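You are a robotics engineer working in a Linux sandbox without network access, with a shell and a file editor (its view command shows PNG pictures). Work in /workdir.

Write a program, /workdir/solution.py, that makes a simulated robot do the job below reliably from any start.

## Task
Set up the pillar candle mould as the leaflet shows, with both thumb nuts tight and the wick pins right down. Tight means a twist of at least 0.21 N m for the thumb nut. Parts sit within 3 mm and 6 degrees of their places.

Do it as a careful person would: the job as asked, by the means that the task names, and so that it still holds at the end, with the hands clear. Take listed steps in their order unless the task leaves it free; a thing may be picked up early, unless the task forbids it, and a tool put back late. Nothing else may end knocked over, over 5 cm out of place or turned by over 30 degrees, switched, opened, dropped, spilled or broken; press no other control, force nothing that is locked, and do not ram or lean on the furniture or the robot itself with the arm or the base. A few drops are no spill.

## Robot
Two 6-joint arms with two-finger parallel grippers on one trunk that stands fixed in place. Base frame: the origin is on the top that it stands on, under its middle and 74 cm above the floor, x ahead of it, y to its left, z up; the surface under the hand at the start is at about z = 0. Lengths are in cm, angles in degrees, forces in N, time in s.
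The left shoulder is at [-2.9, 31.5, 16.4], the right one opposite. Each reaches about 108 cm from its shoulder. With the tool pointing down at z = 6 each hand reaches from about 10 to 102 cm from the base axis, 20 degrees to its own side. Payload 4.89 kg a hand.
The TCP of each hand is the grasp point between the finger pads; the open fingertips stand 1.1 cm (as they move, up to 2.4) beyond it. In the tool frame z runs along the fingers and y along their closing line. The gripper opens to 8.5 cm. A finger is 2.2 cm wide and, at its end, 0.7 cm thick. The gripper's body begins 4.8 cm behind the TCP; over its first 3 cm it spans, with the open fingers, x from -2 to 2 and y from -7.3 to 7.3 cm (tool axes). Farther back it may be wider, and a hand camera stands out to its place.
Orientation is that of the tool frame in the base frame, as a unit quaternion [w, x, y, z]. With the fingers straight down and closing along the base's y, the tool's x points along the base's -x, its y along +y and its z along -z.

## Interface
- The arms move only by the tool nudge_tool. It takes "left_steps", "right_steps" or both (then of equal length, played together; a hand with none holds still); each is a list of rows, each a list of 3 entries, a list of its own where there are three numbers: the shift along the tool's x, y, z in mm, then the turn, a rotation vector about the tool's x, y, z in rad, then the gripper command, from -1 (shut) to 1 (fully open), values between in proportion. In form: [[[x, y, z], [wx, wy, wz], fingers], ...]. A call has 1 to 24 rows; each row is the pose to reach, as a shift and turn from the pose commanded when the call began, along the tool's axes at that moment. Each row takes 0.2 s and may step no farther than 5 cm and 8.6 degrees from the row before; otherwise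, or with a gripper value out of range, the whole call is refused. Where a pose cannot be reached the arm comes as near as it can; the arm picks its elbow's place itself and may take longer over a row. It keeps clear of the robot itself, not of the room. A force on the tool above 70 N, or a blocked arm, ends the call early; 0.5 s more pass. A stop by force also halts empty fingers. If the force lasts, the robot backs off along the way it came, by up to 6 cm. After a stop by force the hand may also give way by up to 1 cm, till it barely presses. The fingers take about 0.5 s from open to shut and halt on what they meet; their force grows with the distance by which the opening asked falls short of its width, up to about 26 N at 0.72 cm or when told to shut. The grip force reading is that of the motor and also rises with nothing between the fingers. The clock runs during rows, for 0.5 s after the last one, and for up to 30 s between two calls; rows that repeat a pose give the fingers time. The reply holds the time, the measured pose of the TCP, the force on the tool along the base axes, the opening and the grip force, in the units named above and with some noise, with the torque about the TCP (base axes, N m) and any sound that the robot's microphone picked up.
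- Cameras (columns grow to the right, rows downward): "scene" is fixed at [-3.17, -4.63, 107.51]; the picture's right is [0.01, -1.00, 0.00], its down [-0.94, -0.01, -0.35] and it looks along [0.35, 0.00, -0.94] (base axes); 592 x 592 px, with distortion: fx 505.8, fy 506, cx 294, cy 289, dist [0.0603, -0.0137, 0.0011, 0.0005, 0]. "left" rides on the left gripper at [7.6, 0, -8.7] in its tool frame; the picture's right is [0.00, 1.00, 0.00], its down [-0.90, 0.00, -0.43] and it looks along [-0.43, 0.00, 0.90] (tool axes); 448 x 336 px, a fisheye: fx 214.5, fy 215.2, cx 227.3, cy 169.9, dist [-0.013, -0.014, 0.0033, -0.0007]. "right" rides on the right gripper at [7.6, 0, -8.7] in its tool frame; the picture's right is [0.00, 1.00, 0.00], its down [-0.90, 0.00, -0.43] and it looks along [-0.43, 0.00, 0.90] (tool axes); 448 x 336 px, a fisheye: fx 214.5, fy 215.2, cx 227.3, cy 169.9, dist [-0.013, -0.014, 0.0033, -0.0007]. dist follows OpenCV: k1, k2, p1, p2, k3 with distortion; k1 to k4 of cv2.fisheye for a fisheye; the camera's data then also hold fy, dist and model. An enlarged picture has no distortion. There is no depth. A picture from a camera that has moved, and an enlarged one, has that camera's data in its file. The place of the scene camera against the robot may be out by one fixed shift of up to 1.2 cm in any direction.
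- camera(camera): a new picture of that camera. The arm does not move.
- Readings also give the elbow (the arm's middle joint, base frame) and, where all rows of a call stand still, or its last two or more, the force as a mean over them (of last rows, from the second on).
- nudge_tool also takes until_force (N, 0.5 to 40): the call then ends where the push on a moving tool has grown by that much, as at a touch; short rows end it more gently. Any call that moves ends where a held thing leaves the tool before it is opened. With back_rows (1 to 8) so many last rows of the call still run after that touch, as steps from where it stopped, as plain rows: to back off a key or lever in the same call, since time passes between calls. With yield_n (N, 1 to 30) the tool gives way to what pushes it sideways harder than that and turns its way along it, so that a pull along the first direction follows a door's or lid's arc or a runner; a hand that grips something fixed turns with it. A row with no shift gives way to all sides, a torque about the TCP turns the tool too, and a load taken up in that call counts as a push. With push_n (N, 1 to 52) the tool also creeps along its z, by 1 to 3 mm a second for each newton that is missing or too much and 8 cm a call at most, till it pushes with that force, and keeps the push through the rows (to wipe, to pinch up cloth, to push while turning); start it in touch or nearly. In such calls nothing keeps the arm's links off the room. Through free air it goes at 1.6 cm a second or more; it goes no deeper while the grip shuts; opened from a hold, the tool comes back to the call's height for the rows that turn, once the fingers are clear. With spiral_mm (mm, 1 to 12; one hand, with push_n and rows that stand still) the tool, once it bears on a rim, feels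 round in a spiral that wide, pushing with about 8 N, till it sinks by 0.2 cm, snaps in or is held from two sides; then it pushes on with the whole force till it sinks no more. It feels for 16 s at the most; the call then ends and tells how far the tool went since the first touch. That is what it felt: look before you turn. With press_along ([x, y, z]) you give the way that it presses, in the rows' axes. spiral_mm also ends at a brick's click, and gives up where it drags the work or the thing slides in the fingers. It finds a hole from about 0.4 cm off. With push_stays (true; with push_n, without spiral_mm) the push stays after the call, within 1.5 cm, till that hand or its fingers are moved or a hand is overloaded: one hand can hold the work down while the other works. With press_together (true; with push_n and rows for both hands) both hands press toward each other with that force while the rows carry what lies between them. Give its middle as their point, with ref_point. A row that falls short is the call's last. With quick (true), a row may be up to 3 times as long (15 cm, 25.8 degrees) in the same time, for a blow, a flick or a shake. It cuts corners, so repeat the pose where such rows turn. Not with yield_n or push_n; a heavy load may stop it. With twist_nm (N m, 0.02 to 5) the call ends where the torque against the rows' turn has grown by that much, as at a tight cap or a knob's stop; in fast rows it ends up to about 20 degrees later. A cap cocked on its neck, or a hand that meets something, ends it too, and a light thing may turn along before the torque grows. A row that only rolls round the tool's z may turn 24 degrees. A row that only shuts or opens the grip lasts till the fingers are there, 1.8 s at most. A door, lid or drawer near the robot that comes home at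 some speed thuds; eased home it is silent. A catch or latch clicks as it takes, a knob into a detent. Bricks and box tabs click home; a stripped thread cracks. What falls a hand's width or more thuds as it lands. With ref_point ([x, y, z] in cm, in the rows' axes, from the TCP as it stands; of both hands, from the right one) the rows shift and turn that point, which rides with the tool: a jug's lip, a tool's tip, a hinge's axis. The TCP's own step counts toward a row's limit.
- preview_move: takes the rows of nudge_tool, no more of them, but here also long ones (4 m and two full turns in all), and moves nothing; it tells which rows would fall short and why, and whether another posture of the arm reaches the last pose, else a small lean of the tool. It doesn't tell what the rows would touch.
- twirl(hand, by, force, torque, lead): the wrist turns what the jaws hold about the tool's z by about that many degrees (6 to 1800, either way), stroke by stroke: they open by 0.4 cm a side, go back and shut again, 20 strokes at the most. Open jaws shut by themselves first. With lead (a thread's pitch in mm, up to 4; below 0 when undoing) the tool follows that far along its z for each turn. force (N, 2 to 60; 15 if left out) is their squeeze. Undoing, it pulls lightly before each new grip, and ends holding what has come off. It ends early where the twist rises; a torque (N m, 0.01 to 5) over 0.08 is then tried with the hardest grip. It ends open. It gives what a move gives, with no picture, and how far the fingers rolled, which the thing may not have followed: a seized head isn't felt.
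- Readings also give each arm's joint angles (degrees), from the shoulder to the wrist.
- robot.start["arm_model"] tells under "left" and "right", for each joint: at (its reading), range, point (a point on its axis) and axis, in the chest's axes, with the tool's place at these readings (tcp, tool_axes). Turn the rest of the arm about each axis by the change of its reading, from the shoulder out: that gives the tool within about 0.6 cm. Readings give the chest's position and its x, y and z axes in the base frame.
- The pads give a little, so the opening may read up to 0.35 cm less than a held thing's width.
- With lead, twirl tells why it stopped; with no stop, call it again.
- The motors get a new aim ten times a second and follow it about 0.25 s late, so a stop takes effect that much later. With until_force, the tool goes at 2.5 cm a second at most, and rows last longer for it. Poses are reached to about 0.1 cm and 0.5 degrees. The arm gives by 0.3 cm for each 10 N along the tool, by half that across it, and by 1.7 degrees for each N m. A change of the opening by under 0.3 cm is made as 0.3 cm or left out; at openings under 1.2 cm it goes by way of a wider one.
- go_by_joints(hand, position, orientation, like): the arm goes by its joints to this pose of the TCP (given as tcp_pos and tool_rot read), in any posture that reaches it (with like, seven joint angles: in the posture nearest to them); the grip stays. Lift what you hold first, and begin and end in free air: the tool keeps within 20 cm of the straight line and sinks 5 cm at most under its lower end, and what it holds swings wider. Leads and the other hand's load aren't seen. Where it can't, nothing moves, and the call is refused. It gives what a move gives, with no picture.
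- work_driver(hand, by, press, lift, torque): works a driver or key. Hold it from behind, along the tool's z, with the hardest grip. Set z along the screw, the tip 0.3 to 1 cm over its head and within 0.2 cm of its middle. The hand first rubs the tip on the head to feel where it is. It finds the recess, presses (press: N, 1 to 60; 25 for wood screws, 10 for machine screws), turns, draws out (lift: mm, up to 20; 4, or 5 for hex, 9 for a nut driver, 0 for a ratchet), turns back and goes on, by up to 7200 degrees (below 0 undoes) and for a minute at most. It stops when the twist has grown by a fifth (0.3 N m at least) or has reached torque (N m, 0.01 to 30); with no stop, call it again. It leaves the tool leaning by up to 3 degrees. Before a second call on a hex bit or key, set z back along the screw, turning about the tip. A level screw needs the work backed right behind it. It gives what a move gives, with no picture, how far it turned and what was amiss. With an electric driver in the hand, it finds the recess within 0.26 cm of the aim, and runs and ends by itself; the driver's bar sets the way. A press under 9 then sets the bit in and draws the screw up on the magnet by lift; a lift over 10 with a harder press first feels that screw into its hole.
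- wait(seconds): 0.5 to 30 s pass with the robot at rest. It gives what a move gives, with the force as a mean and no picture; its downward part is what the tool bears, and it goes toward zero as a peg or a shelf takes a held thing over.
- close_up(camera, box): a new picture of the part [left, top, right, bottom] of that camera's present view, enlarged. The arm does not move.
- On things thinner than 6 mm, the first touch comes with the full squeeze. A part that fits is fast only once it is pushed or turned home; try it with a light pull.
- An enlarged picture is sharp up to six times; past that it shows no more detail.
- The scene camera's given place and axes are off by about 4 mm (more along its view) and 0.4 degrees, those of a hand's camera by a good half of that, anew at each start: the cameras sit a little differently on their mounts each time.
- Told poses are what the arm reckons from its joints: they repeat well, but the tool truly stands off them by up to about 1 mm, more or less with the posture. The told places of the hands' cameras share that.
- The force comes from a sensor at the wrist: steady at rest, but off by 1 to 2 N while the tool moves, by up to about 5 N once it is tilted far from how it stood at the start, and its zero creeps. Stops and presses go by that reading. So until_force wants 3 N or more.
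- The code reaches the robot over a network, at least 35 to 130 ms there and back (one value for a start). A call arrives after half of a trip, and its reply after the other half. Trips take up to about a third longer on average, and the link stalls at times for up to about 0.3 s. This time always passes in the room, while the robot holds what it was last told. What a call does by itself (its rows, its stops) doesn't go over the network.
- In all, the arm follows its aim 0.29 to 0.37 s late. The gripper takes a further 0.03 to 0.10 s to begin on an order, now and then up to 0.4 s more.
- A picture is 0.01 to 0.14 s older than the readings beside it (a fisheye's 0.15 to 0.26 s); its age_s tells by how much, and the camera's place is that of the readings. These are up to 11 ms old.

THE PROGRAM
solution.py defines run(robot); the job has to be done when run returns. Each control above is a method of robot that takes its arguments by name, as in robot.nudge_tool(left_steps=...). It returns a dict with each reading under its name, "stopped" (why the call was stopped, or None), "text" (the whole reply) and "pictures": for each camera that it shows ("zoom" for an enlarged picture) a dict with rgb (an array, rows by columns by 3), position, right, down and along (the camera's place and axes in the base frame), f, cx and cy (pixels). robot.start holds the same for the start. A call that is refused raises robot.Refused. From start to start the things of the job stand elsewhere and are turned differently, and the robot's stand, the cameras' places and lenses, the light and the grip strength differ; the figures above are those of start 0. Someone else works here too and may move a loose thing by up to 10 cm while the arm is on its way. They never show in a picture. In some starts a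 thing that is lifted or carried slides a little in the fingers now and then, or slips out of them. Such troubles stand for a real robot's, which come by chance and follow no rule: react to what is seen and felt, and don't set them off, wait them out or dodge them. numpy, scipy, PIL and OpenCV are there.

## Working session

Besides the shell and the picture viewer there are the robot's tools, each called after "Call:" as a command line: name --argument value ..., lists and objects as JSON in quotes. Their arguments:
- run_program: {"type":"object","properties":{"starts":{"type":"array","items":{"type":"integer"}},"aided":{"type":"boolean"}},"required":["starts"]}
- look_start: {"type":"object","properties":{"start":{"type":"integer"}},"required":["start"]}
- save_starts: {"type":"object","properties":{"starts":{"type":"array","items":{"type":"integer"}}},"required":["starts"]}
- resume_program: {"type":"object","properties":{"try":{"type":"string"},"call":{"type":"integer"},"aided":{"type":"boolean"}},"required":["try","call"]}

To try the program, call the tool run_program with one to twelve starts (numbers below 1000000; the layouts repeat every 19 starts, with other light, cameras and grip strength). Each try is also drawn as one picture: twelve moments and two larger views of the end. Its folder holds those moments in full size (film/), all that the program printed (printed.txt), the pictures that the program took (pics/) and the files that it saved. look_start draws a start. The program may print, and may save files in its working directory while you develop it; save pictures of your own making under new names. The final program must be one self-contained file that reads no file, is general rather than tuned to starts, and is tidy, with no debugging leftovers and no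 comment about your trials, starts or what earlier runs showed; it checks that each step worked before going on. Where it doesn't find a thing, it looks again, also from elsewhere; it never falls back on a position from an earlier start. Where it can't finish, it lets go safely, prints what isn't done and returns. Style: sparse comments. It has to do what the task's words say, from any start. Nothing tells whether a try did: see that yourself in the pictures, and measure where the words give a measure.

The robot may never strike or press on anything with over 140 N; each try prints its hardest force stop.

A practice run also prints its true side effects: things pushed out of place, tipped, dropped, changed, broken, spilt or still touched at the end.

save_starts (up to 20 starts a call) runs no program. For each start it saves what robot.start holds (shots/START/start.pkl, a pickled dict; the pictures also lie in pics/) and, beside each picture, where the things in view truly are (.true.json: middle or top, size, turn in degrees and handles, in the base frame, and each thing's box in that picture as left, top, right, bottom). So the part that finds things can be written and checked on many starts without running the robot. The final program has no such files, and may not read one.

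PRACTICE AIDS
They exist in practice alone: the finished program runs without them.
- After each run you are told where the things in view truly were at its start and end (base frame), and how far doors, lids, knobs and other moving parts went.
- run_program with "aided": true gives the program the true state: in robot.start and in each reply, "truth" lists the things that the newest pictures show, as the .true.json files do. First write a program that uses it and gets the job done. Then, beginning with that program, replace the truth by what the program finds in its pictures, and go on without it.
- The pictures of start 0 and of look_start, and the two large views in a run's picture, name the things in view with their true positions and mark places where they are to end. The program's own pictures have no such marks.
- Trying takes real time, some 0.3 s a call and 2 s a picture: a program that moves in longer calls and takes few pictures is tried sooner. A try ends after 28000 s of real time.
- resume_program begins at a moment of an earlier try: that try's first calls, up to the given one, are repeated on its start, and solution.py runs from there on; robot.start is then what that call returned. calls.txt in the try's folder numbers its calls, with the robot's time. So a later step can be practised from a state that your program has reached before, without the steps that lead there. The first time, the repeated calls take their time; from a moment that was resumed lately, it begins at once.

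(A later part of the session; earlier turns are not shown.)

```bash
cd /workdir; ls; ls dev; cat dev/p0_geom.py dev/p1_shapes.py
```

```text
dev
mont.py
pics
runs
shots
solution.py
start0
common.py
dbg.py
m1.py
m2.py
m3.py
m4.py
p0_geom.py
p1_shapes.py
p2_arm.py
p3_vision.py
t1.py
x1.py
x2.py
x3.py
x4.py
x4a.py
x5.py
x_core.py
import cv2
import numpy as np
from scipy.spatial import ConvexHull
from scipy.spatial.transform import Rotation

# Lengths are in cm, angles in degrees, poses are 4 x 4 matrices.

X, Y, Z = np.eye(3)
inv = np.linalg.inv
norm = np.linalg.norm


def unit(v):
    v = np.asarray(v, float)
    return v / (norm(v, axis=-1, keepdims=True) + 1e-12)


def pose(at=(0, 0, 0), axes=np.eye(3)):
    T = np.eye(4)
    T[:3, :3], T[:3, 3] = axes, at
    return T


def shift(x=0.0, y=0.0, z=0.0):
    return pose((x, y, z))


def turn(axis, degrees):
    return pose(axes=cv2.Rodrigues(unit(axis) * np.radians(degrees))[0])


def twist(d):
    """The pose made of a shift d[:3] and a rotation vector d[3:]."""
    return pose(d[:3], cv2.Rodrigues(np.array(d[3:], float))[0])


def untwist(T):
    return np.r_[T[:3, 3], Rotation.from_matrix(T[:3, :3]).as_rotvec()]


def apply(T, points):
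    return points @ T[:3, :3].T + T[:3, 3]


def angle(a, b):
    return np.degrees(np.arccos(np.clip(np.dot(unit(a), unit(b)), -1, 1)))


def apart(A, B):
    """Distance and angle between two poses."""
    d = untwist(inv(A) @ B)
    return norm(d[:3]), np.degrees(norm(d[3:]))


def heading(T):
    return np.degrees(np.arctan2(T[1, 0], T[0, 0]))


def about(T, motion):
    """T after a motion given in base axes about T's own origin."""
    return pose(T[:3, 3] + motion[:3, 3], motion[:3, :3] @ T[:3, :3])


def align(a, b):
    """The smallest turn that takes direction a to direction b."""
    axis = np.cross(a, b)
    if norm(axis) < 1e-9:
        axis = np.cross(a, (0.6, 0.48, 0.64))
    return turn(axis, angle(a, b))


# ---------------------------------------------------------------- shapes

ROUND = 36
SMOOTH, CREASE, HOLLOW = range(3)


def polygon(sides):
    """Outline by half width, with flats facing along y."""
    a = (np.arange(sides) + 0.5) * 2 * np.pi / sides + np.pi / 2
    return lambda r: np.c_[np.cos(a), np.sin(a)] * r / np.cos(np.pi / sides)


def oblong(length, width, corner):
    """Outline of a rounded rectangle by its outward offset."""
    a = np.radians((np.arange(4)[:, None] * 90 + np.linspace(0, 90, 4)).ravel())
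    signs = np.repeat([[1, 1], [-1, 1], [-1, -1], [1, -1]], 4, axis=0)
    centres = signs * [length / 2 - corner, width / 2 - corner]
    return lambda r: centres + np.c_[np.cos(a), np.sin(a)] * (corner + r)


class Hull:
    """A convex solid."""

    def __init__(self, points):
        self.points = np.asarray(points, float)
        planes = np.unique(ConvexHull(self.points).equations.round(5), axis=0)
        self.normals, self.offsets = planes[:, :3], planes[:, 3]

    def distance(self, points):
        return (points @ self.normals.T + self.offsets).max(axis=-1)

    def hides(self, points, eye, grow):
        a = points @ self.normals.T + self.offsets - grow
        b = eye @ self.normals.T + self.offsets - grow
        t = a / np.where(np.abs(a - b) < 1e-9, 1e-9, a - b)
        enter = np.where(a > b, t, 0).max(axis=1).clip(0, None)
        leave = np.where(a < b, t, 1).min(axis=1).clip(None, 1)
        return enter < leave


def box(x, y, z):
    return Hull([(a, b, c) for a in x for b in y for c in z])


class Shape:
    """Samples along the edges of a thing, and convex solids that fill it."""

    def __init__(self, step):
        self.step = step
        self.rows = np.zeros((0, 15))
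        self.hulls = []
        self.tags = []

    def edge(self, a, b, face1, face2, sort, weight, tag, step=None):
        n = max(1, round(norm(b - a) / (step or self.step)))
        points = a + (np.arange(n)[:, None] + 0.5) / n * (b - a)
        share = min(1.0, norm(b - a) / n / self.step)
        rest = np.r_[unit(b - a), face1, face2, sort, weight * share, len(self.tags) + tag]
        self.rows = np.vstack([self.rows, np.c_[points, np.tile(rest, (n, 1))]])

    def loft(self, outline, profile, at=(0, 0), ends=(-Z, Z), solid=True, sides=1.0):
        """Sweep a profile of (radius, height, weight of that edge) round an outline."""
        rings = [np.c_[outline(r) + at, np.full(len(outline(r)), z)] for r, z, _ in profile]
        along = np.roll(rings[0], -1, axis=0) - rings[0]
        faces = [unit(np.cross(along, b - a)) for a, b in zip(rings, rings[1:])]
        caps = [np.tile(e, (len(along), 1)) for e in ends]
        beside = [caps[0], *faces, caps[1]]
        count = len(along)
        for i, ring in enumerate(rings):
            for k in range(count if profile[i][2] else 0):
                a, b = beside[i][k], beside[i + 1][k]
                sort = HOLLOW if np.cross(a, b) @ along[k] > 1e-6 else CREASE
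                self.edge(ring[k], ring[(k + 1) % count], a, b, sort, profile[i][2], i)
        for i, face in enumerate(faces):
            upright = abs(face[0, 2]) < 0.3 and profile[i + 1][1] - profile[i][1] > 0.3
            for k in range(count if upright and sides else 0):
                self.edge(rings[i][k], rings[i + 1][k], face[k - 1], face[k],
                          CREASE if count <= 6 else SMOOTH, sides, i)
        self.tags += [(r, z, tuple(at)) for r, z, _ in profile]
        if solid:
            self.hulls.append(Hull(np.vstack(rings)))
        return self

    def hole(self, outline, radius, height, at=(0, 0), up=1, weight=1.0):
        return self.loft(outline, [(radius, height, weight)], at, (up * Z, up * Z), solid=False)

    def seen(self, eye):
        """The edge samples that an eye at this place (in the shape's frame) sees."""
        to_eye = eye - self.rows[:, :3]
        front1 = (self.rows[:, 6:9] * to_eye).sum(1) > 0
        front2 = (self.rows[:, 9:12] * to_eye).sum(1) > 0
        shows = [front1 != front2, front1 | front2, front1 & front2]
        rows = self.rows[np.choose(self.rows[:, 12].astype(int), shows)]
        for hull in self.hulls:
            rows = rows[~hull.hides(rows[:, :3], eye, -0.02)]
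        return rows
```

```bash
cd /workdir; cat dev/p2_arm.py dev/p3_vision.py
```

```text
# ---------------------------------------------------------------- arms

DOWN = pose(axes=np.diag([-1.0, 1.0, -1.0]))
UPPER_ARM, FOREARM, WRIST_OFFSET, WRIST, HAND = 42.5, 39.2, 13.4, 10.0, 24.2
OPEN = 8.5


def upright(at, yaw=0.0, pitch=0.0):
    """A tool pose with the fingers down; at yaw 0 the camera looks along x."""
    return pose(at) @ turn(Z, yaw) @ DOWN @ turn(Y, pitch)


def tip(gap):
    """How far the fingertips stand beyond the TCP."""
    return np.sqrt(5.7 ** 2 - (gap / 2 - 0.6) ** 2) - 3.28


class Linkage:
    """Kinematics of one arm in its elbow-up, wrist-down posture."""

    def __init__(self, start, side):
        model = start["arm_model"][side]
        self.shoulder = np.add(model["point"][0], start["chest position"])
        self.sign = 1 if side == "left" else -1
        self.limits = np.delete(model["range"], 2, axis=0) + [4, -4]

    def frame(self, j1):
        a = np.radians(-self.sign * j1)
        return np.array([np.cos(a), np.sin(a), 0]), np.array([-np.sin(a), np.cos(a), 0])

    def joints(self, T):
        """The joint angles for this tool pose, or None."""
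        z = T[:3, 2]
        w = T[:3, 3] - HAND * z - self.shoulder
        if np.hypot(w[0], w[1]) < WRIST_OFFSET + 3:
            return None
        along = np.sqrt(w[0] ** 2 + w[1] ** 2 - WRIST_OFFSET ** 2)
        j1 = -np.degrees(self.sign * np.arctan2(w[1], w[0]) + np.arctan2(WRIST_OFFSET, along))
        e, n = self.frame(j1)
        if abs(z @ n) > 0.93:
            return None
        axis = unit(np.cross(z, n))
        a, b = along - WRIST * (axis @ e), w[2] - WRIST * axis[2]
        bend = (a * a + b * b - UPPER_ARM ** 2 - FOREARM ** 2) / (2 * UPPER_ARM * FOREARM)
        if abs(bend) > 0.97:
            return None
        j3 = np.arccos(bend)
        j2 = np.arctan2(a, b) - np.arctan2(FOREARM * np.sin(j3), UPPER_ARM + FOREARM * bend)
        j4 = j2 + j3 - np.arctan2(-axis[2], axis @ e)
        j5 = np.pi / 2 + self.sign * np.arcsin(z @ n)
        j6 = np.arctan2(self.sign * np.cross(axis, T[:3, 0]) @ z, -axis @ T[:3, 0])
        q = np.r_[j1, np.degrees([j2, j3, j4, j5, j6])]
        return q if ((q > self.limits[:, 0]) & (q < self.limits[:, 1])).all() else None

    def chain(self, q):
        """The tool pose, and the links as (start, end, radius), at these joint angles."""
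        e, n = self.frame(q[0])
        side = -self.sign * n
        j2, j23, a, j5, j6 = np.radians([q[1], q[1] + q[2], q[1] + q[2] - q[3], q[4] - 90, q[5]])
        elbow = self.shoulder + UPPER_ARM * (np.sin(j2) * e + np.cos(j2) * Z)
        wrist = elbow + FOREARM * (np.sin(j23) * e + np.cos(j23) * Z)
        axis = np.cos(a) * e - np.sin(a) * Z
        centre = wrist + WRIST_OFFSET * side + WRIST * axis
        z = np.cos(j5) * np.cross(n, axis) + self.sign * np.sin(j5) * n
        x = -np.cos(j6) * axis + self.sign * np.sin(j6) * np.cross(z, axis)
        links = [(self.shoulder * [1, 1, 0], self.shoulder, 7.0),
                 (self.shoulder, self.shoulder + 16 * side, 6.5),
                 (self.shoulder + 13.8 * side, elbow + 13.8 * side, 6.0),
                 (elbow + 16 * side, elbow, 6.5),
                 (elbow, wrist, 5.0),
                 (wrist - 2 * side, wrist + 15 * side, 4.8),
                 (centre - 12 * axis, centre, 4.8),
                 (centre - 2 * z, centre + 7 * z, 4.5)]
        return pose(centre + HAND * z, np.c_[x, np.cross(z, x), z]), links


# ---------------------------------------------------------------- pictures

class View:
    """A picture, its camera, and the solids (pose, hull) known to block its sight."""

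    def __init__(self, picture, mount, blinds=()):
        self.picture, self.mount, self.blinds = picture, mount, list(blinds)
        axes = np.c_[picture["right"], picture["down"], picture["along"]]
        self.told = pose(picture["position"], Rotation.from_matrix(axes).as_matrix())
        self.rgb = np.asarray(picture["rgb"])
        self.f = picture["f"]
        self.tone = np.log(cv2.GaussianBlur(self.rgb.astype(np.float32), (0, 0), 0.8) + 25)

    @property
    def camera(self):
        return self.told @ self.mount

    def lens(self, q):
        return lens(self.picture, q)

    def project(self, points):
        return self.lens(apply(inv(self.camera), points))

    def inside(self, uv, margin=4):
        h, w = self.rgb.shape[:2]
        return ((uv > margin) & (uv < [w - 1 - margin, h - 1 - margin])).all(axis=-1)

    def clear(self, points, blinds=()):
        """Which of these points are in the picture with nothing known in front."""
        ok = self.inside(self.project(points))
        for T, hull in [*self.blinds, *blinds]:
            if ok.any():
                back = inv(T)
                ok[ok] = ~hull.hides(apply(back, points[ok]), apply(back, self.camera[:3, 3]), 0.04)
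        return ok

    def edges(self, uv, normal, reach, keep=6):
        """Offsets and strengths of the best edges along each normal."""
        s = np.arange(-reach - 2, reach + 3, dtype=np.float32)
        lines = []
        for side in (-2.0, 0.0, 2.0):
            at = uv + side * normal[:, ::-1] * [1, -1]
            grid = (at[:, None] + s[None, :, None] * normal[:, None]).astype(np.float32)
            lines.append(cv2.remap(self.tone, grid, None, cv2.INTER_LINEAR,
                                   borderMode=cv2.BORDER_REPLICATE))
        mean = sum(lines) / 3
        g = norm(mean[:, 2:] - mean[:, :-2], axis=2) / 2
        cross = norm(lines[2] - lines[0], axis=2)[:, 2:-2] / 4
        a, b, c = g[:, :-2], g[:, 1:-1], g[:, 2:]
        sharp = np.clip(b - 1.5 * cross, 0, None)
        strength = np.where((b > a) & (b >= c), sharp ** 2 / (sharp ** 2 + EDGE ** 2), 0)
        offset = s[2:-2] + np.clip(0.5 * (a - c) / (a - 2 * b + c - 1e-9), -0.5, 0.5)
        best = np.argsort(-strength, axis=1)[:, :keep]
        return np.take_along_axis(offset, best, 1), np.take_along_axis(strength, best, 1)


EDGE = 0.025


def lens(picture, q):
    """Pixels of points given in the camera's frame."""
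    if picture.get("model") == "fisheye":
        r = np.hypot(q[..., 0], q[..., 1]) + 1e-9
        t = np.arctan2(r, q[..., 2]).clip(0, 1.5)
        k = picture["dist"]
        scale = t * (1 + k[0] * t ** 2 + k[1] * t ** 4 + k[2] * t ** 6 + k[3] * t ** 8) / r
    else:
        scale = 1 / np.maximum(q[..., 2], 1e-3)
    focal = [picture["f"], picture.get("fy", picture["f"])]
    return q[..., :2] * scale[..., None] * focal + [picture["cx"], picture["cy"]]


def stitch(tiles, f=520.0):
    """One wide picture from enlarged ones that were taken from the same place."""
    spans = np.array([[-t["cx"], -t["cy"], t["rgb"].shape[1] - t["cx"], t["rgb"].shape[0] - t["cy"]]
                      for t in tiles]) / np.array([[t["f"]] for t in tiles])
    low, high = spans[:, :2].min(0).clip(-1.15), spans[:, 2:].max(0).clip(None, 1.15)
    size = tuple(int(n) for n in (high - low) * f)
    cx, cy = -low * f
    total, cover = np.zeros((size[1], size[0], 3), np.float32), np.zeros(size[::-1], np.float32)
    for t in tiles:
        k = f / t["f"]
        M = np.array([[k, 0, cx - k * t["cx"]], [0, k, cy - k * t["cy"]]])
        ramps = [np.minimum(np.arange(n), np.arange(n)[::-1]).clip(0, 40) for n in t["rgb"].shape[:2]]
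        weight = cv2.warpAffine(np.outer(*ramps).astype(np.float32), M, size)
        total += weight[..., None] * cv2.warpAffine(np.asarray(t["rgb"], np.float32), M, size,
                                                    borderMode=cv2.BORDER_REPLICATE)
        cover += weight
    rgb = (total / (cover[..., None] + 1e-6)).round().astype(np.uint8)
    return dict(tiles[len(tiles) // 2], rgb=rgb, f=f, cx=cx, cy=cy, valid=cover > 0)


def trace(shape, T, view, reach, blinds=()):
    """Look for the edges of a shape at pose T: per sample, how its pixel moves across the edge
    with the shape's pose and with the camera's mount, and the edges that lie near."""
    camera = view.camera
    rows = shape.seen(apply(inv(T), camera[:3, 3]))
    rows = rows[view.clear(apply(T, rows[:, :3]), blinds)]
    if len(rows) < 4:
        return None
    world = apply(T, rows[:, :3])
    q = apply(inv(camera), world)
    uv = view.lens(q)
    slope = np.stack([(view.lens(q + 0.01 * e) - uv) / 0.01 for e in (X, Y, Z)], axis=2)
    tangent = np.einsum("nij,nj->ni", slope, rows[:, 3:6] @ (camera[:3, :3].T @ T[:3, :3]).T)
    scale = view.f / norm(q, axis=1)
    normal = unit(tangent[:, ::-1] * [1, -1])
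    pull = np.einsum("ni,nij->nj", normal, slope)
    outward = pull @ camera[:3, :3].T
    pixels = int(np.clip(reach * np.median(scale), 3, 45))
    offset, strength = view.edges(uv, normal, pixels)
    return dict(rows=rows, uv=uv, normal=normal, offset=offset, strength=strength, pixels=pixels,
                weight=rows[:, 13] * np.minimum(1, norm(tangent, axis=1) / scale),
                by_pose=np.c_[outward, np.cross(world - T[:3, 3], outward)],
                by_mount=-np.c_[pull, np.cross(q, pull)])


def agreement(miss, strength, width=1.2):
    return (strength * np.exp(-0.5 * (miss / width) ** 2)).max(axis=-1)


def settle(J, offset, strength, weight, spread, lean, chains, width):
    """The step d (in units of the prior's spread) that best lays the samples on edges.
    Several chains start from different guesses, as parallel edges give false optima."""
    J = (J * spread).astype(np.float32)
    offset, strength = offset.astype(np.float32), strength.astype(np.float32)
    d = np.random.default_rng(0).normal(size=(chains, len(spread))) * width / 1.5
    d /= np.maximum(np.sqrt((J ** 2).mean(0)), width / 1.5) * np.sqrt(len(spread) / 3)
    d[:2] = 0
    first = np.full(chains, max(1.5, width / 4))
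    first[0] = max(1.5, width / 2)
    trust = 60 / max(weight.sum(), 60)
    for k in np.linspace(1, 0, 12):
        sigma = (first ** k * 0.9 ** (1 - k)).astype(np.float32)[:, None, None]
        miss = offset - (d.astype(np.float32) @ J.T)[:, :, None]
        near = strength * np.exp(-0.5 * (miss / sigma) ** 2)
        near /= near.sum(2, keepdims=True) + 0.1
        w = near.sum(2) * weight * trust / sigma[:, 0] ** 2
        b = ((near * offset).sum(2) * weight * trust / sigma[:, 0] ** 2) @ J - lean
        A = (w[:, None] * J.T) @ J + np.eye(len(spread))
        d = np.linalg.solve(A, b[:, :, None])[:, :, 0]
    gain = agreement(offset - (d @ J.T)[:, :, None], strength) @ weight * trust
    return d[np.argmax(gain - 0.25 * ((d + lean) ** 2).sum(1))] * spread


def stack(traces, *keys):
    return [np.concatenate([t[k] for t in traces]) for k in keys]


def fit(shape, T, views, spread, reaches=(0.6, 0.25, 0.1), blinds=(), chains=24):
    """Fit a shape's pose to the edges in these views. spread is the doubt of the guess T
    (three shifts in cm and three turns in degrees, base axes). Gives the pose and a score."""
    spread = np.maximum(np.r_[spread[:3], np.radians(spread[3:])], 1e-5)
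    moved = np.zeros(6)
    for reach in reaches:
        traces = [t for t in (trace(shape, T, v, reach, blinds) for v in views) if t]
        if not traces:
            return T, 0.0
        d = settle(*stack(traces, "by_pose", "offset", "strength", "weight"), spread,
                   moved / spread, chains, np.mean([t["pixels"] for t in traces]))
        T, moved = about(T, twist(d)), moved + d
    return T, score(shape, T, views, blinds)


def score(shape, T, views, blinds=()):
    """The share of the shape's visible edges that the pictures bear out."""
    traces = [t for t in (trace(shape, T, v, 0, blinds) for v in views) if t]
    if not traces:
        return 0.0
    offset, strength, weight = stack(traces, "offset", "strength", "weight")
    return float(agreement(offset, strength) @ weight / (weight.sum() + 3))
```

```bash
cd /workdir; cat dev/common.py dev/dbg.py dev/x4a.py; cat dev/m3.py | head -120; nproc; free -g
```

```text
import types,pickle,sys,glob,json,time
S=types.ModuleType('S');exec(compile(''.join(open(f).read() for f in sorted(glob.glob('/workdir/dev/p[0-9]*.py'))),'/workdir/solution.py','exec'),S.__dict__)
globals().update({k:v for k,v in S.__dict__.items() if not k.startswith('__')})
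from dbg import *
np.set_printoptions(precision=2,suppress=True,linewidth=170)
def panos(run):
    fs=sorted(glob.glob(f'/workdir/runs/{run}/pics/*zoom.png'))
    return [stitch([loadpic(f) for f in fs[i:i+6]]) for i in range(0,len(fs),6)]
def truth(i):
    th={}
    for c in ['scene','left','right']:
        for t in json.load(open(f'/workdir/shots/{i%19}/pics/000_{c}.true.json'))['things']: th[(t['name'],tuple(t['centre']))]=t
    return list(th.values())
import cv2,numpy as np,json,glob
from PIL import Image
def loadpic(f):
    d=json.load(open(f[:-4]+'.json'));d['rgb']=np.array(Image.open(f).convert('RGB'));return d
def overlay(S,view,items,k=2):
    im=cv2.resize(view.rgb,None,fx=k,fy=k,interpolation=cv2.INTER_CUBIC)
    for shape,T in items:
        t=S.trace(shape,T,view,0)
        if not t: continue
        a=S.agreement(t['offset'],t['strength'])
        for p,s in zip(t['uv'],a):
            cv2.circle(im,(int(((p[0]+.5)*k-.5)*16),int(((p[1]+.5)*k-.5)*16)),16,(0,255,0) if s>.4 else (255,0,0),-1,cv2.LINE_AA,4)
    return im
def sheet(ims,out,cols=3):
    h=max(i.shape[0] for i in ims);w=max(i.shape[1] for i in ims);rows=(len(ims)+cols-1)//cols
    W=np.zeros((h*rows,w*cols,3),np.uint8)
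    for j,im in enumerate(ims): W[j//cols*h:j//cols*h+im.shape[0],j%cols*w:j%cols*w+im.shape[1]]=im
    Image.fromarray(W).save(out)
import pickle
class A:
    def __init__(s,robot,side):
        s.r=robot;s.side=side;s.K=Linkage(robot.start,side);s.read(robot.start)
    def read(s,r):
        q=r[s.side+'_tool_rot'];s.aim=pose(r[s.side+'_tcp_pos'],Rotation.from_quat([*q[1:],q[0]]).as_matrix())
    def follow(s,path):
        for i in range(0,len(path),24):
            rows=[untwist(inv(s.aim)@T) for T in path[i:i+24]]
            r=s.r.nudge_tool(**{s.side+'_steps':[[list(map(float,d[:3]*10)),list(map(float,d[3:])),1] for d in rows]})
            s.aim=path[i:i+24][-1]
            if r['stopped']: print('STOP',r['stopped']);s.read(r);return
    def go(s,T):
        a,b=s.K.joints(s.aim),s.K.joints(T)
        fine=[s.K.chain(a+(b-a)*t)[0] for t in np.linspace(0,1,30)]
        c=max(max(apart(p,q)[0]/4.5,apart(p,q)[1]/8) for p,q in zip(fine,fine[1:]));n=int(c*29)+1
        s.follow([s.K.chain(a+(b-a)*t)[0] for t in np.linspace(0,1,n+1)[1:]])
    def survey(s,T):
        s.go(T);aim=s.aim;s.read(s.r.wait(seconds=.7))
        for y in (0,130):
            for x in (10,144,278):
                z=s.r.close_up(camera=s.side,box=[x,y,x+160,y+160])['pictures']['zoom']
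        c=inv(s.aim)@pose(z['position'],np.c_[z['right'],z['down'],z['along']])
        if s.r.start['left_tcp_pos'][0]==38.68: print(s.side,np.round(apart(aim,s.aim),2),c[:3,3].round(2),c[:3,2].round(4))
from m2 import *
log=pickle.load(open('../runs/005_start0/log.pkl','rb'))
def views(n): return [[View(z,mount)] for a,b,z in log if a==n]
ims=[]
def nut(r,c,z0,hole,col,h=1.6):
    s=Shape(.1).loft(C,[(col,0,.5),(col,z0,0)],sides=0).loft(polygon(12),[(r,z0,1),(r,h-c,1),(r-c,h,1)])
    return s.hole(C,hole,h)
G=views('nut');s,Ts=dimfit(nut,dict(r=1.36,c=.06,z0=.41,hole=.36,col=1.0),G,shift(38.8,-27.5,1.4)@turn(Z,15),10,3)
ims+=[overlay(S,G[i][0],[(s,Ts[i])],1) for i in (0,2)]
def pin(sr,z0,z1,top,r=.7):
    return Shape(.1).loft(C,[(sr,3.5,0),(sr,z0,0)]).loft(C,[(r,z0,1),(r,z1,1),(top,11.2,1)])
G=views('pin');s,Ts=dimfit(pin,dict(sr=.14,z0=9.4,z1=11.0,top=.5),G,shift(37.7,-34.9,1.6),10,3)
ims+=[overlay(S,G[i][0],[(s,Ts[i])],1) for i in (0,2)]
def bar(c,corner,big,bigin,small,smallin,l,w=2.0,h=.8):
    s=Shape(.1).loft(oblong(l,w,corner),[(0,0,1),(0,h-c,1),(-c,h,1)],solid=False)
    for x in (-11.6,11.6): s.loft(C,[(big,h,1),(bigin,h-(big-bigin),1)],(x,0),(Z,Z),False)
    for x in (-6.6,0,6.6): s.loft(C,[(small,h,1),(smallin,h-(small-smallin),1)],(x,0),(Z,Z),False)
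    return s
G=[a+b for a,b in zip(views('barend'),[[]]*4)]+views('barmid')+views('bar');s,Ts=dimfit(bar,dict(c=.05,corner=.4,big=.5,bigin=.35,small=.35,smallin=.2,l=25.6),G,shift(35.8,-19.5,2.6),10,3)
ims+=[overlay(S,G[i][0],[(s,Ts[i])],1) for i in (0,2)]
sheet(ims,'/tmp/b.png',3)
2
               total        used        free      shared  buff/cache   available
Mem:               3           0           3           0           0           3
Swap:              0           0           0
```

```bash
cd /workdir; cat dev/m2.py; cat dev/m4.py | head -60; python3 -c "
import json
for t in json.load(open('shots/5/pics/000_scene.true.json'))['things']: print(t)
"; ls runs; ls runs/008_start9 runs/008_start9/film
```

```text
import types,pickle,sys
S=types.ModuleType('S');exec(''.join(open(f).read() for f in ['p0_geom.py','p1_shapes.py','p3_vision.py']),S.__dict__)
globals().update({k:v for k,v in S.__dict__.items() if not k.startswith('__')})
from dbg import *
np.set_printoptions(precision=3,suppress=True,linewidth=150)
C=polygon(ROUND)
def dimfit(build,par,groups,T0,iters=8,sig0=2.5,spread=(.4,.4,.4,1,1,3)):
    names=list(par);Ts=[T0]*len(groups)
    for it in range(iters):
        s=build(**par);sig=max(1.0,sig0*0.75**it)
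        Ts=[fit(s,T,g,spread if it==0 else [.05,.05,.05,.3,.3,.3],(0.6,.25,.1) if it==0 else (.05,))[0] for T,g in zip(Ts,groups)]
        s.rows=np.c_[s.rows,np.arange(len(s.rows))]
        dP=[]
        for n in names:
            for e in (1e-5,-1e-5):
                s2=build(**{**par,n:par[n]+e})
                if len(s2.rows)==len(s.rows): break
            dP.append((s2.rows[:,:3]-s.rows[:,:3])/e)
        dP=np.array(dP);D=len(names)+6*len(groups);A=np.diag([1/.1**2]*len(names)+[1/.1**2,1/.1**2,1/.1**2,1/.01**2,1/.01**2,1/.01**2]*len(groups));b=np.zeros(D)
        for gi,(T,g) in enumerate(zip(Ts,groups)):
            for v in g:
                t=trace(s,T,v,.15)
                if not t: continue
                idx=t['rows'][:,15].astype(int);J=np.zeros((len(idx),D))
                J[:,:len(names)]=np.einsum('pnj,nj->np',dP[:,idx]@T[:3,:3].T,t['by_pose'][:,:3]);J[:,len(names)+6*gi:][:,:6]=t['by_pose']
                near=t['strength']*np.exp(-.5*(t['offset']/sig)**2);near/=near.sum(1,keepdims=True)+.1
                w=near.sum(1)*t['weight'];A+=J.T@(J*w[:,None]);b+=J.T@((near*t['offset']).sum(1)*t['weight'])
        d=np.linalg.solve(A,b)
        par={n:par[n]+d[i] for i,n in enumerate(names)};Ts=[about(T,twist(d[len(names)+6*i:][:6])) for i,T in enumerate(Ts)]
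    sd=np.sqrt(np.diag(np.linalg.inv(A)))
    print(', '.join(f'{n}={par[n]:.3f}({sd[i]*1000:.0f})' for i,n in enumerate(names)));s=build(**par)
    print([round(score(s,T,g),2) for T,g in zip(Ts,groups)],np.mean([T[:3,3] for T in Ts],0))
    return s,Ts
def base(top,c,l,stud,r0,r6,r4,ch,chz,dep,corner,w,tip,sr,stop,pitch=6.6):
    s=Shape(0.3).loft(oblong(l,w,corner),[(c,0,.5),(c,top-c,.5),(0,top,1)],solid=False)
    for n,r,x in [(ROUND,r0,pitch),(6,r6,0),(4,r4,-pitch)]:
        s.loft(polygon(n),[(r+ch,top,1),(r,top-chz,1),(r,top-dep,1)],(x,0),(Z,Z),False)
    s.step=.11
    for x in(-stud,stud):
        s.loft(C,[(sr,top+.6,0),(sr,12.1,0),(tip,stop,1)],(x,0))
    return s
mount=np.eye(4)
if __name__=='__main__':
  V=[View(loadpic(f),mount) for f in sorted(glob.glob('../runs/004_start0/pics/*zoom.png'))]
  G=[V[1:6],V[7:12],V[13:18]]
  s,Ts=dimfit(base,dict(top=1.6,c=.07,l=26.86,stud=11.6,r0=2.55,r6=2.35,r4=2.25,ch=.1,chz=.1,dep=.41,corner=.8,w=8.86,tip=.19,sr=.3,stop=12.4),G,shift(33,-1.2)@turn(Z,141+180),12)
  sheet([overlay(S,G[i][j],[(s,Ts[i])]) for i,j in ((0,0),(0,2),(1,1),(0,4))],'/tmp/a.png',2)
  log=pickle.load(open('../runs/005_start0/log.pkl','rb'))
  def views(n): return [[View(z,mount)] for a,b,z in log if a==n]
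  ims=[]
  for name,n,r,at,yaw in [('sq seal',4,2.2,(46.3,31.3,1.4),-116),('hex seal',6,2.3,(47.6,40.6,1.4),97),('round seal',ROUND,2.5,(24.1,29.5,1.4),0)]:
    def seal(fl,plug,top,chz,fun,h):
        s=Shape(.15).loft(polygon(n),[(r,0,.5),(r,fl,1)]).loft(polygon(n),[(plug,fl,.5),(plug,chz,1),(top,h,1)],ends=(Z,Z))
        return s.hole(C,fun,h)
    G=views(name);s,Ts=dimfit(seal,dict(fl=.41,plug=r-.2,top=r-.4,chz=1.5,fun=.66,h=1.8),G,pose(at)@turn(Z,yaw),12,4)
    ims.append(overlay(S,G[1][0],[(s,Ts[1])],1.5))
  for name,n,r,at,yaw in [('sq tube',4,2.2,(36.2,41,1.4),164),('hex tube',6,2.3,(35.7,32.2,1.4),149),('round tube',ROUND,2.5,(18.4,17.1,0),0)]:
    def tube(rin,h):
        return Shape(.21).loft(polygon(n),[(r,0,1),(r,h,1)]).hole(polygon(n),rin,h)
    G=views(name);s,Ts=dimfit(tube,dict(rin=r-.15,h=8.5),G,pose(at)@turn(Z,yaw),8,3)
    ims.append(overlay(S,G[1][0],[(s,Ts[1])],1.5))
  sheet(ims,'/tmp/b.png',3)
from m2 import *
log=pickle.load(open('../runs/006_start0/log.pkl','rb'))
ims=[]
for yaw,g,T,gap,z,zl,zz in [log[i] for i in (0,1,2,3,4,5)]:
    v=View(z,mount);im=cv2.resize(v.rgb,None,fx=1.4,fy=1.4,interpolation=cv2.INTER_CUBIC);im=(255*(im/255.)**.55).astype(np.uint8)
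    e=X if yaw==0 else Y
    for a in range(-10,13,2):
        for b in range(-18,4,2):
            u=(v.project(apply(T,a*e+b*Z))+.5)*1.4-.5;cv2.circle(im,tuple(int(x) for x in u),2,(255,0,0) if a and b else (0,255,0),-1)
    cv2.putText(im,f'{yaw} {gap}',(5,20),0,.6,(255,255,0),2);ims.append(im)
sheet(ims,'/tmp/b.png',3)
{'name': 'mould base', 'centre': [28.4, 0.1, 6.2], 'size': [27.0, 9.0, 12.4], 'yaw': -85.0, 'tilt': 0, 'foot_top_z': [0.0, 12.4], 'box': [225, 279, 354, 354]}
{'name': 'round seal', 'centre': [16.0, 26.0, 2.0], 'size': [5.0, 5.0, 1.8], 'yaw': -154.0, 'tilt': 29, 'foot_top_z': [-0.4, 4.4], 'box': [144, 307, 168, 330]}
{'name': 'round mould tube', 'centre': [18.8, 40.3, 5.7], 'size': [5.0, 5.0, 8.5], 'yaw': -141.0, 'tilt': 0, 'foot_top_z': [1.4, 9.9], 'box': [77, 260, 116, 294]}
{'name': 'wick pin', 'centre': [26.7, -35.0, 7.2], 'size': [1.4, 1.4, 11.2], 'yaw': -90.0, 'tilt': 1, 'foot_top_z': [1.6, 12.8], 'box': [444, 379, 460, 388]}
{'name': 'hexagonal seal', 'centre': [38.2, 27.7, 2.3], 'size': [5.3, 4.6, 1.8], 'yaw': -34.0, 'tilt': 0, 'foot_top_z': [1.4, 3.2], 'box': [185, 218, 206, 241]}
{'name': 'hexagonal mould tube', 'centre': [34.1, 36.1, 5.7], 'size': [5.3, 4.6, 8.5], 'yaw': -11.0, 'tilt': 0, 'foot_top_z': [1.4, 9.9], 'box': [132, 206, 166, 242]}
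{'name': 'wick pin', 'centre': [32.7, -35.0, 7.2], 'size': [1.4, 1.4, 11.2], 'yaw': -90.0, 'tilt': 1, 'foot_top_z': [1.6, 12.8], 'box': [454, 350, 470, 360]}
{'name': 'square seal', 'centre': [39.5, 16.8, 1.8], 'size': [4.4, 4.4, 1.8], 'yaw': -24.0, 'tilt': 18, 'foot_top_z': [0.0, 3.6], 'box': [227, 230, 254, 256]}
{'name': 'square mould tube', 'centre': [41.8, 49.8, 2.2], 'size': [4.4, 4.4, 8.5], 'yaw': -142.0, 'tilt': 90, 'foot_top_z': [0.0, 4.4], 'box': [95, 157, 139, 202]}
{'name': 'wick pin', 'centre': [38.7, -35.0, 7.2], 'size': [1.4, 1.4, 11.2], 'yaw': -90.0, 'tilt': 1, 'foot_top_z': [1.6, 12.8], 'box': [463, 322, 479, 334]}
{'name': 'clamp bar', 'centre': [30.8, -19.5, 3.0], 'size': [25.6, 2.0, 0.8], 'yaw': 0.0, 'tilt': 0, 'foot_top_z': [2.6, 3.4], 'box': [352, 285, 404, 398]}
{'name': 'thumb nut', 'centre': [23.8, -27.5, 2.2], 'size': [2.8, 2.8, 1.6], 'yaw': 90.0, 'tilt': 0, 'foot_top_z': [1.4, 3.0], 'box': [395, 380, 409, 394]}
{'name': 'thumb nut', 'centre': [33.8, -27.5, 2.2], 'size': [2.8, 2.8, 1.6], 'yaw': 90.0, 'tilt': 0, 'foot_top_z': [1.4, 3.0], 'box': [412, 336, 426, 350]}
{'name': 'mould leaflet', 'centre': [56.9, -6.1, 13.3], 'size': [42.0, 19.3, 26.5], 'yaw': -89.0, 'tilt': 0, 'foot_top_z': [0.0, 26.5], 'box': [264, 95, 502, 287]}
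{'name': 'clamp board', 'centre': [30.8, -27.5, 2.5], 'size': [24.0, 28.0, 4.9], 'yaw': -90.0, 'tilt': 0, 'foot_top_z': [0.0, 4.9], 'box': [336, 279, 488, 443]}
{'name': 'napkin', 'centre': [30.8, -51.8, 1.6], 'corners': [[23.1, -57.3, 0.1], [40.5, -58.1, 0.1], [39.4, -43.9, 0.6], [27.1, -39.6, 0.3]], 'top_z': 5.4, 'own_corners': [[28.4, -56.1, 0.1], [23.0, -50.8, 0.4], [26.8, -40.6, 2.8], [40.5, -58.1, 0.1]], 'lies_open': 0.34, 'box': [461, 350, 573, 454]}
002_start2
003_start0
004_start0
005_start0
006_start0
007_start0
007_start1
007_start10
007_start12
007_start14
007_start15
007_start16
007_start3
007_start5
007_start7
008_start11
008_start9
runs/008_start9:
calls.txt
film
film.png
pics
printed.txt
solution.py

runs/008_start9/film:
00_0s.png
01_8s.png
02_12s.png
03_17s.png
04_22s.png
05_29s.png
06_33s.png
07_40s.png
08_43s.png
09_50s.png
10_53s.png
11_70s.png
```

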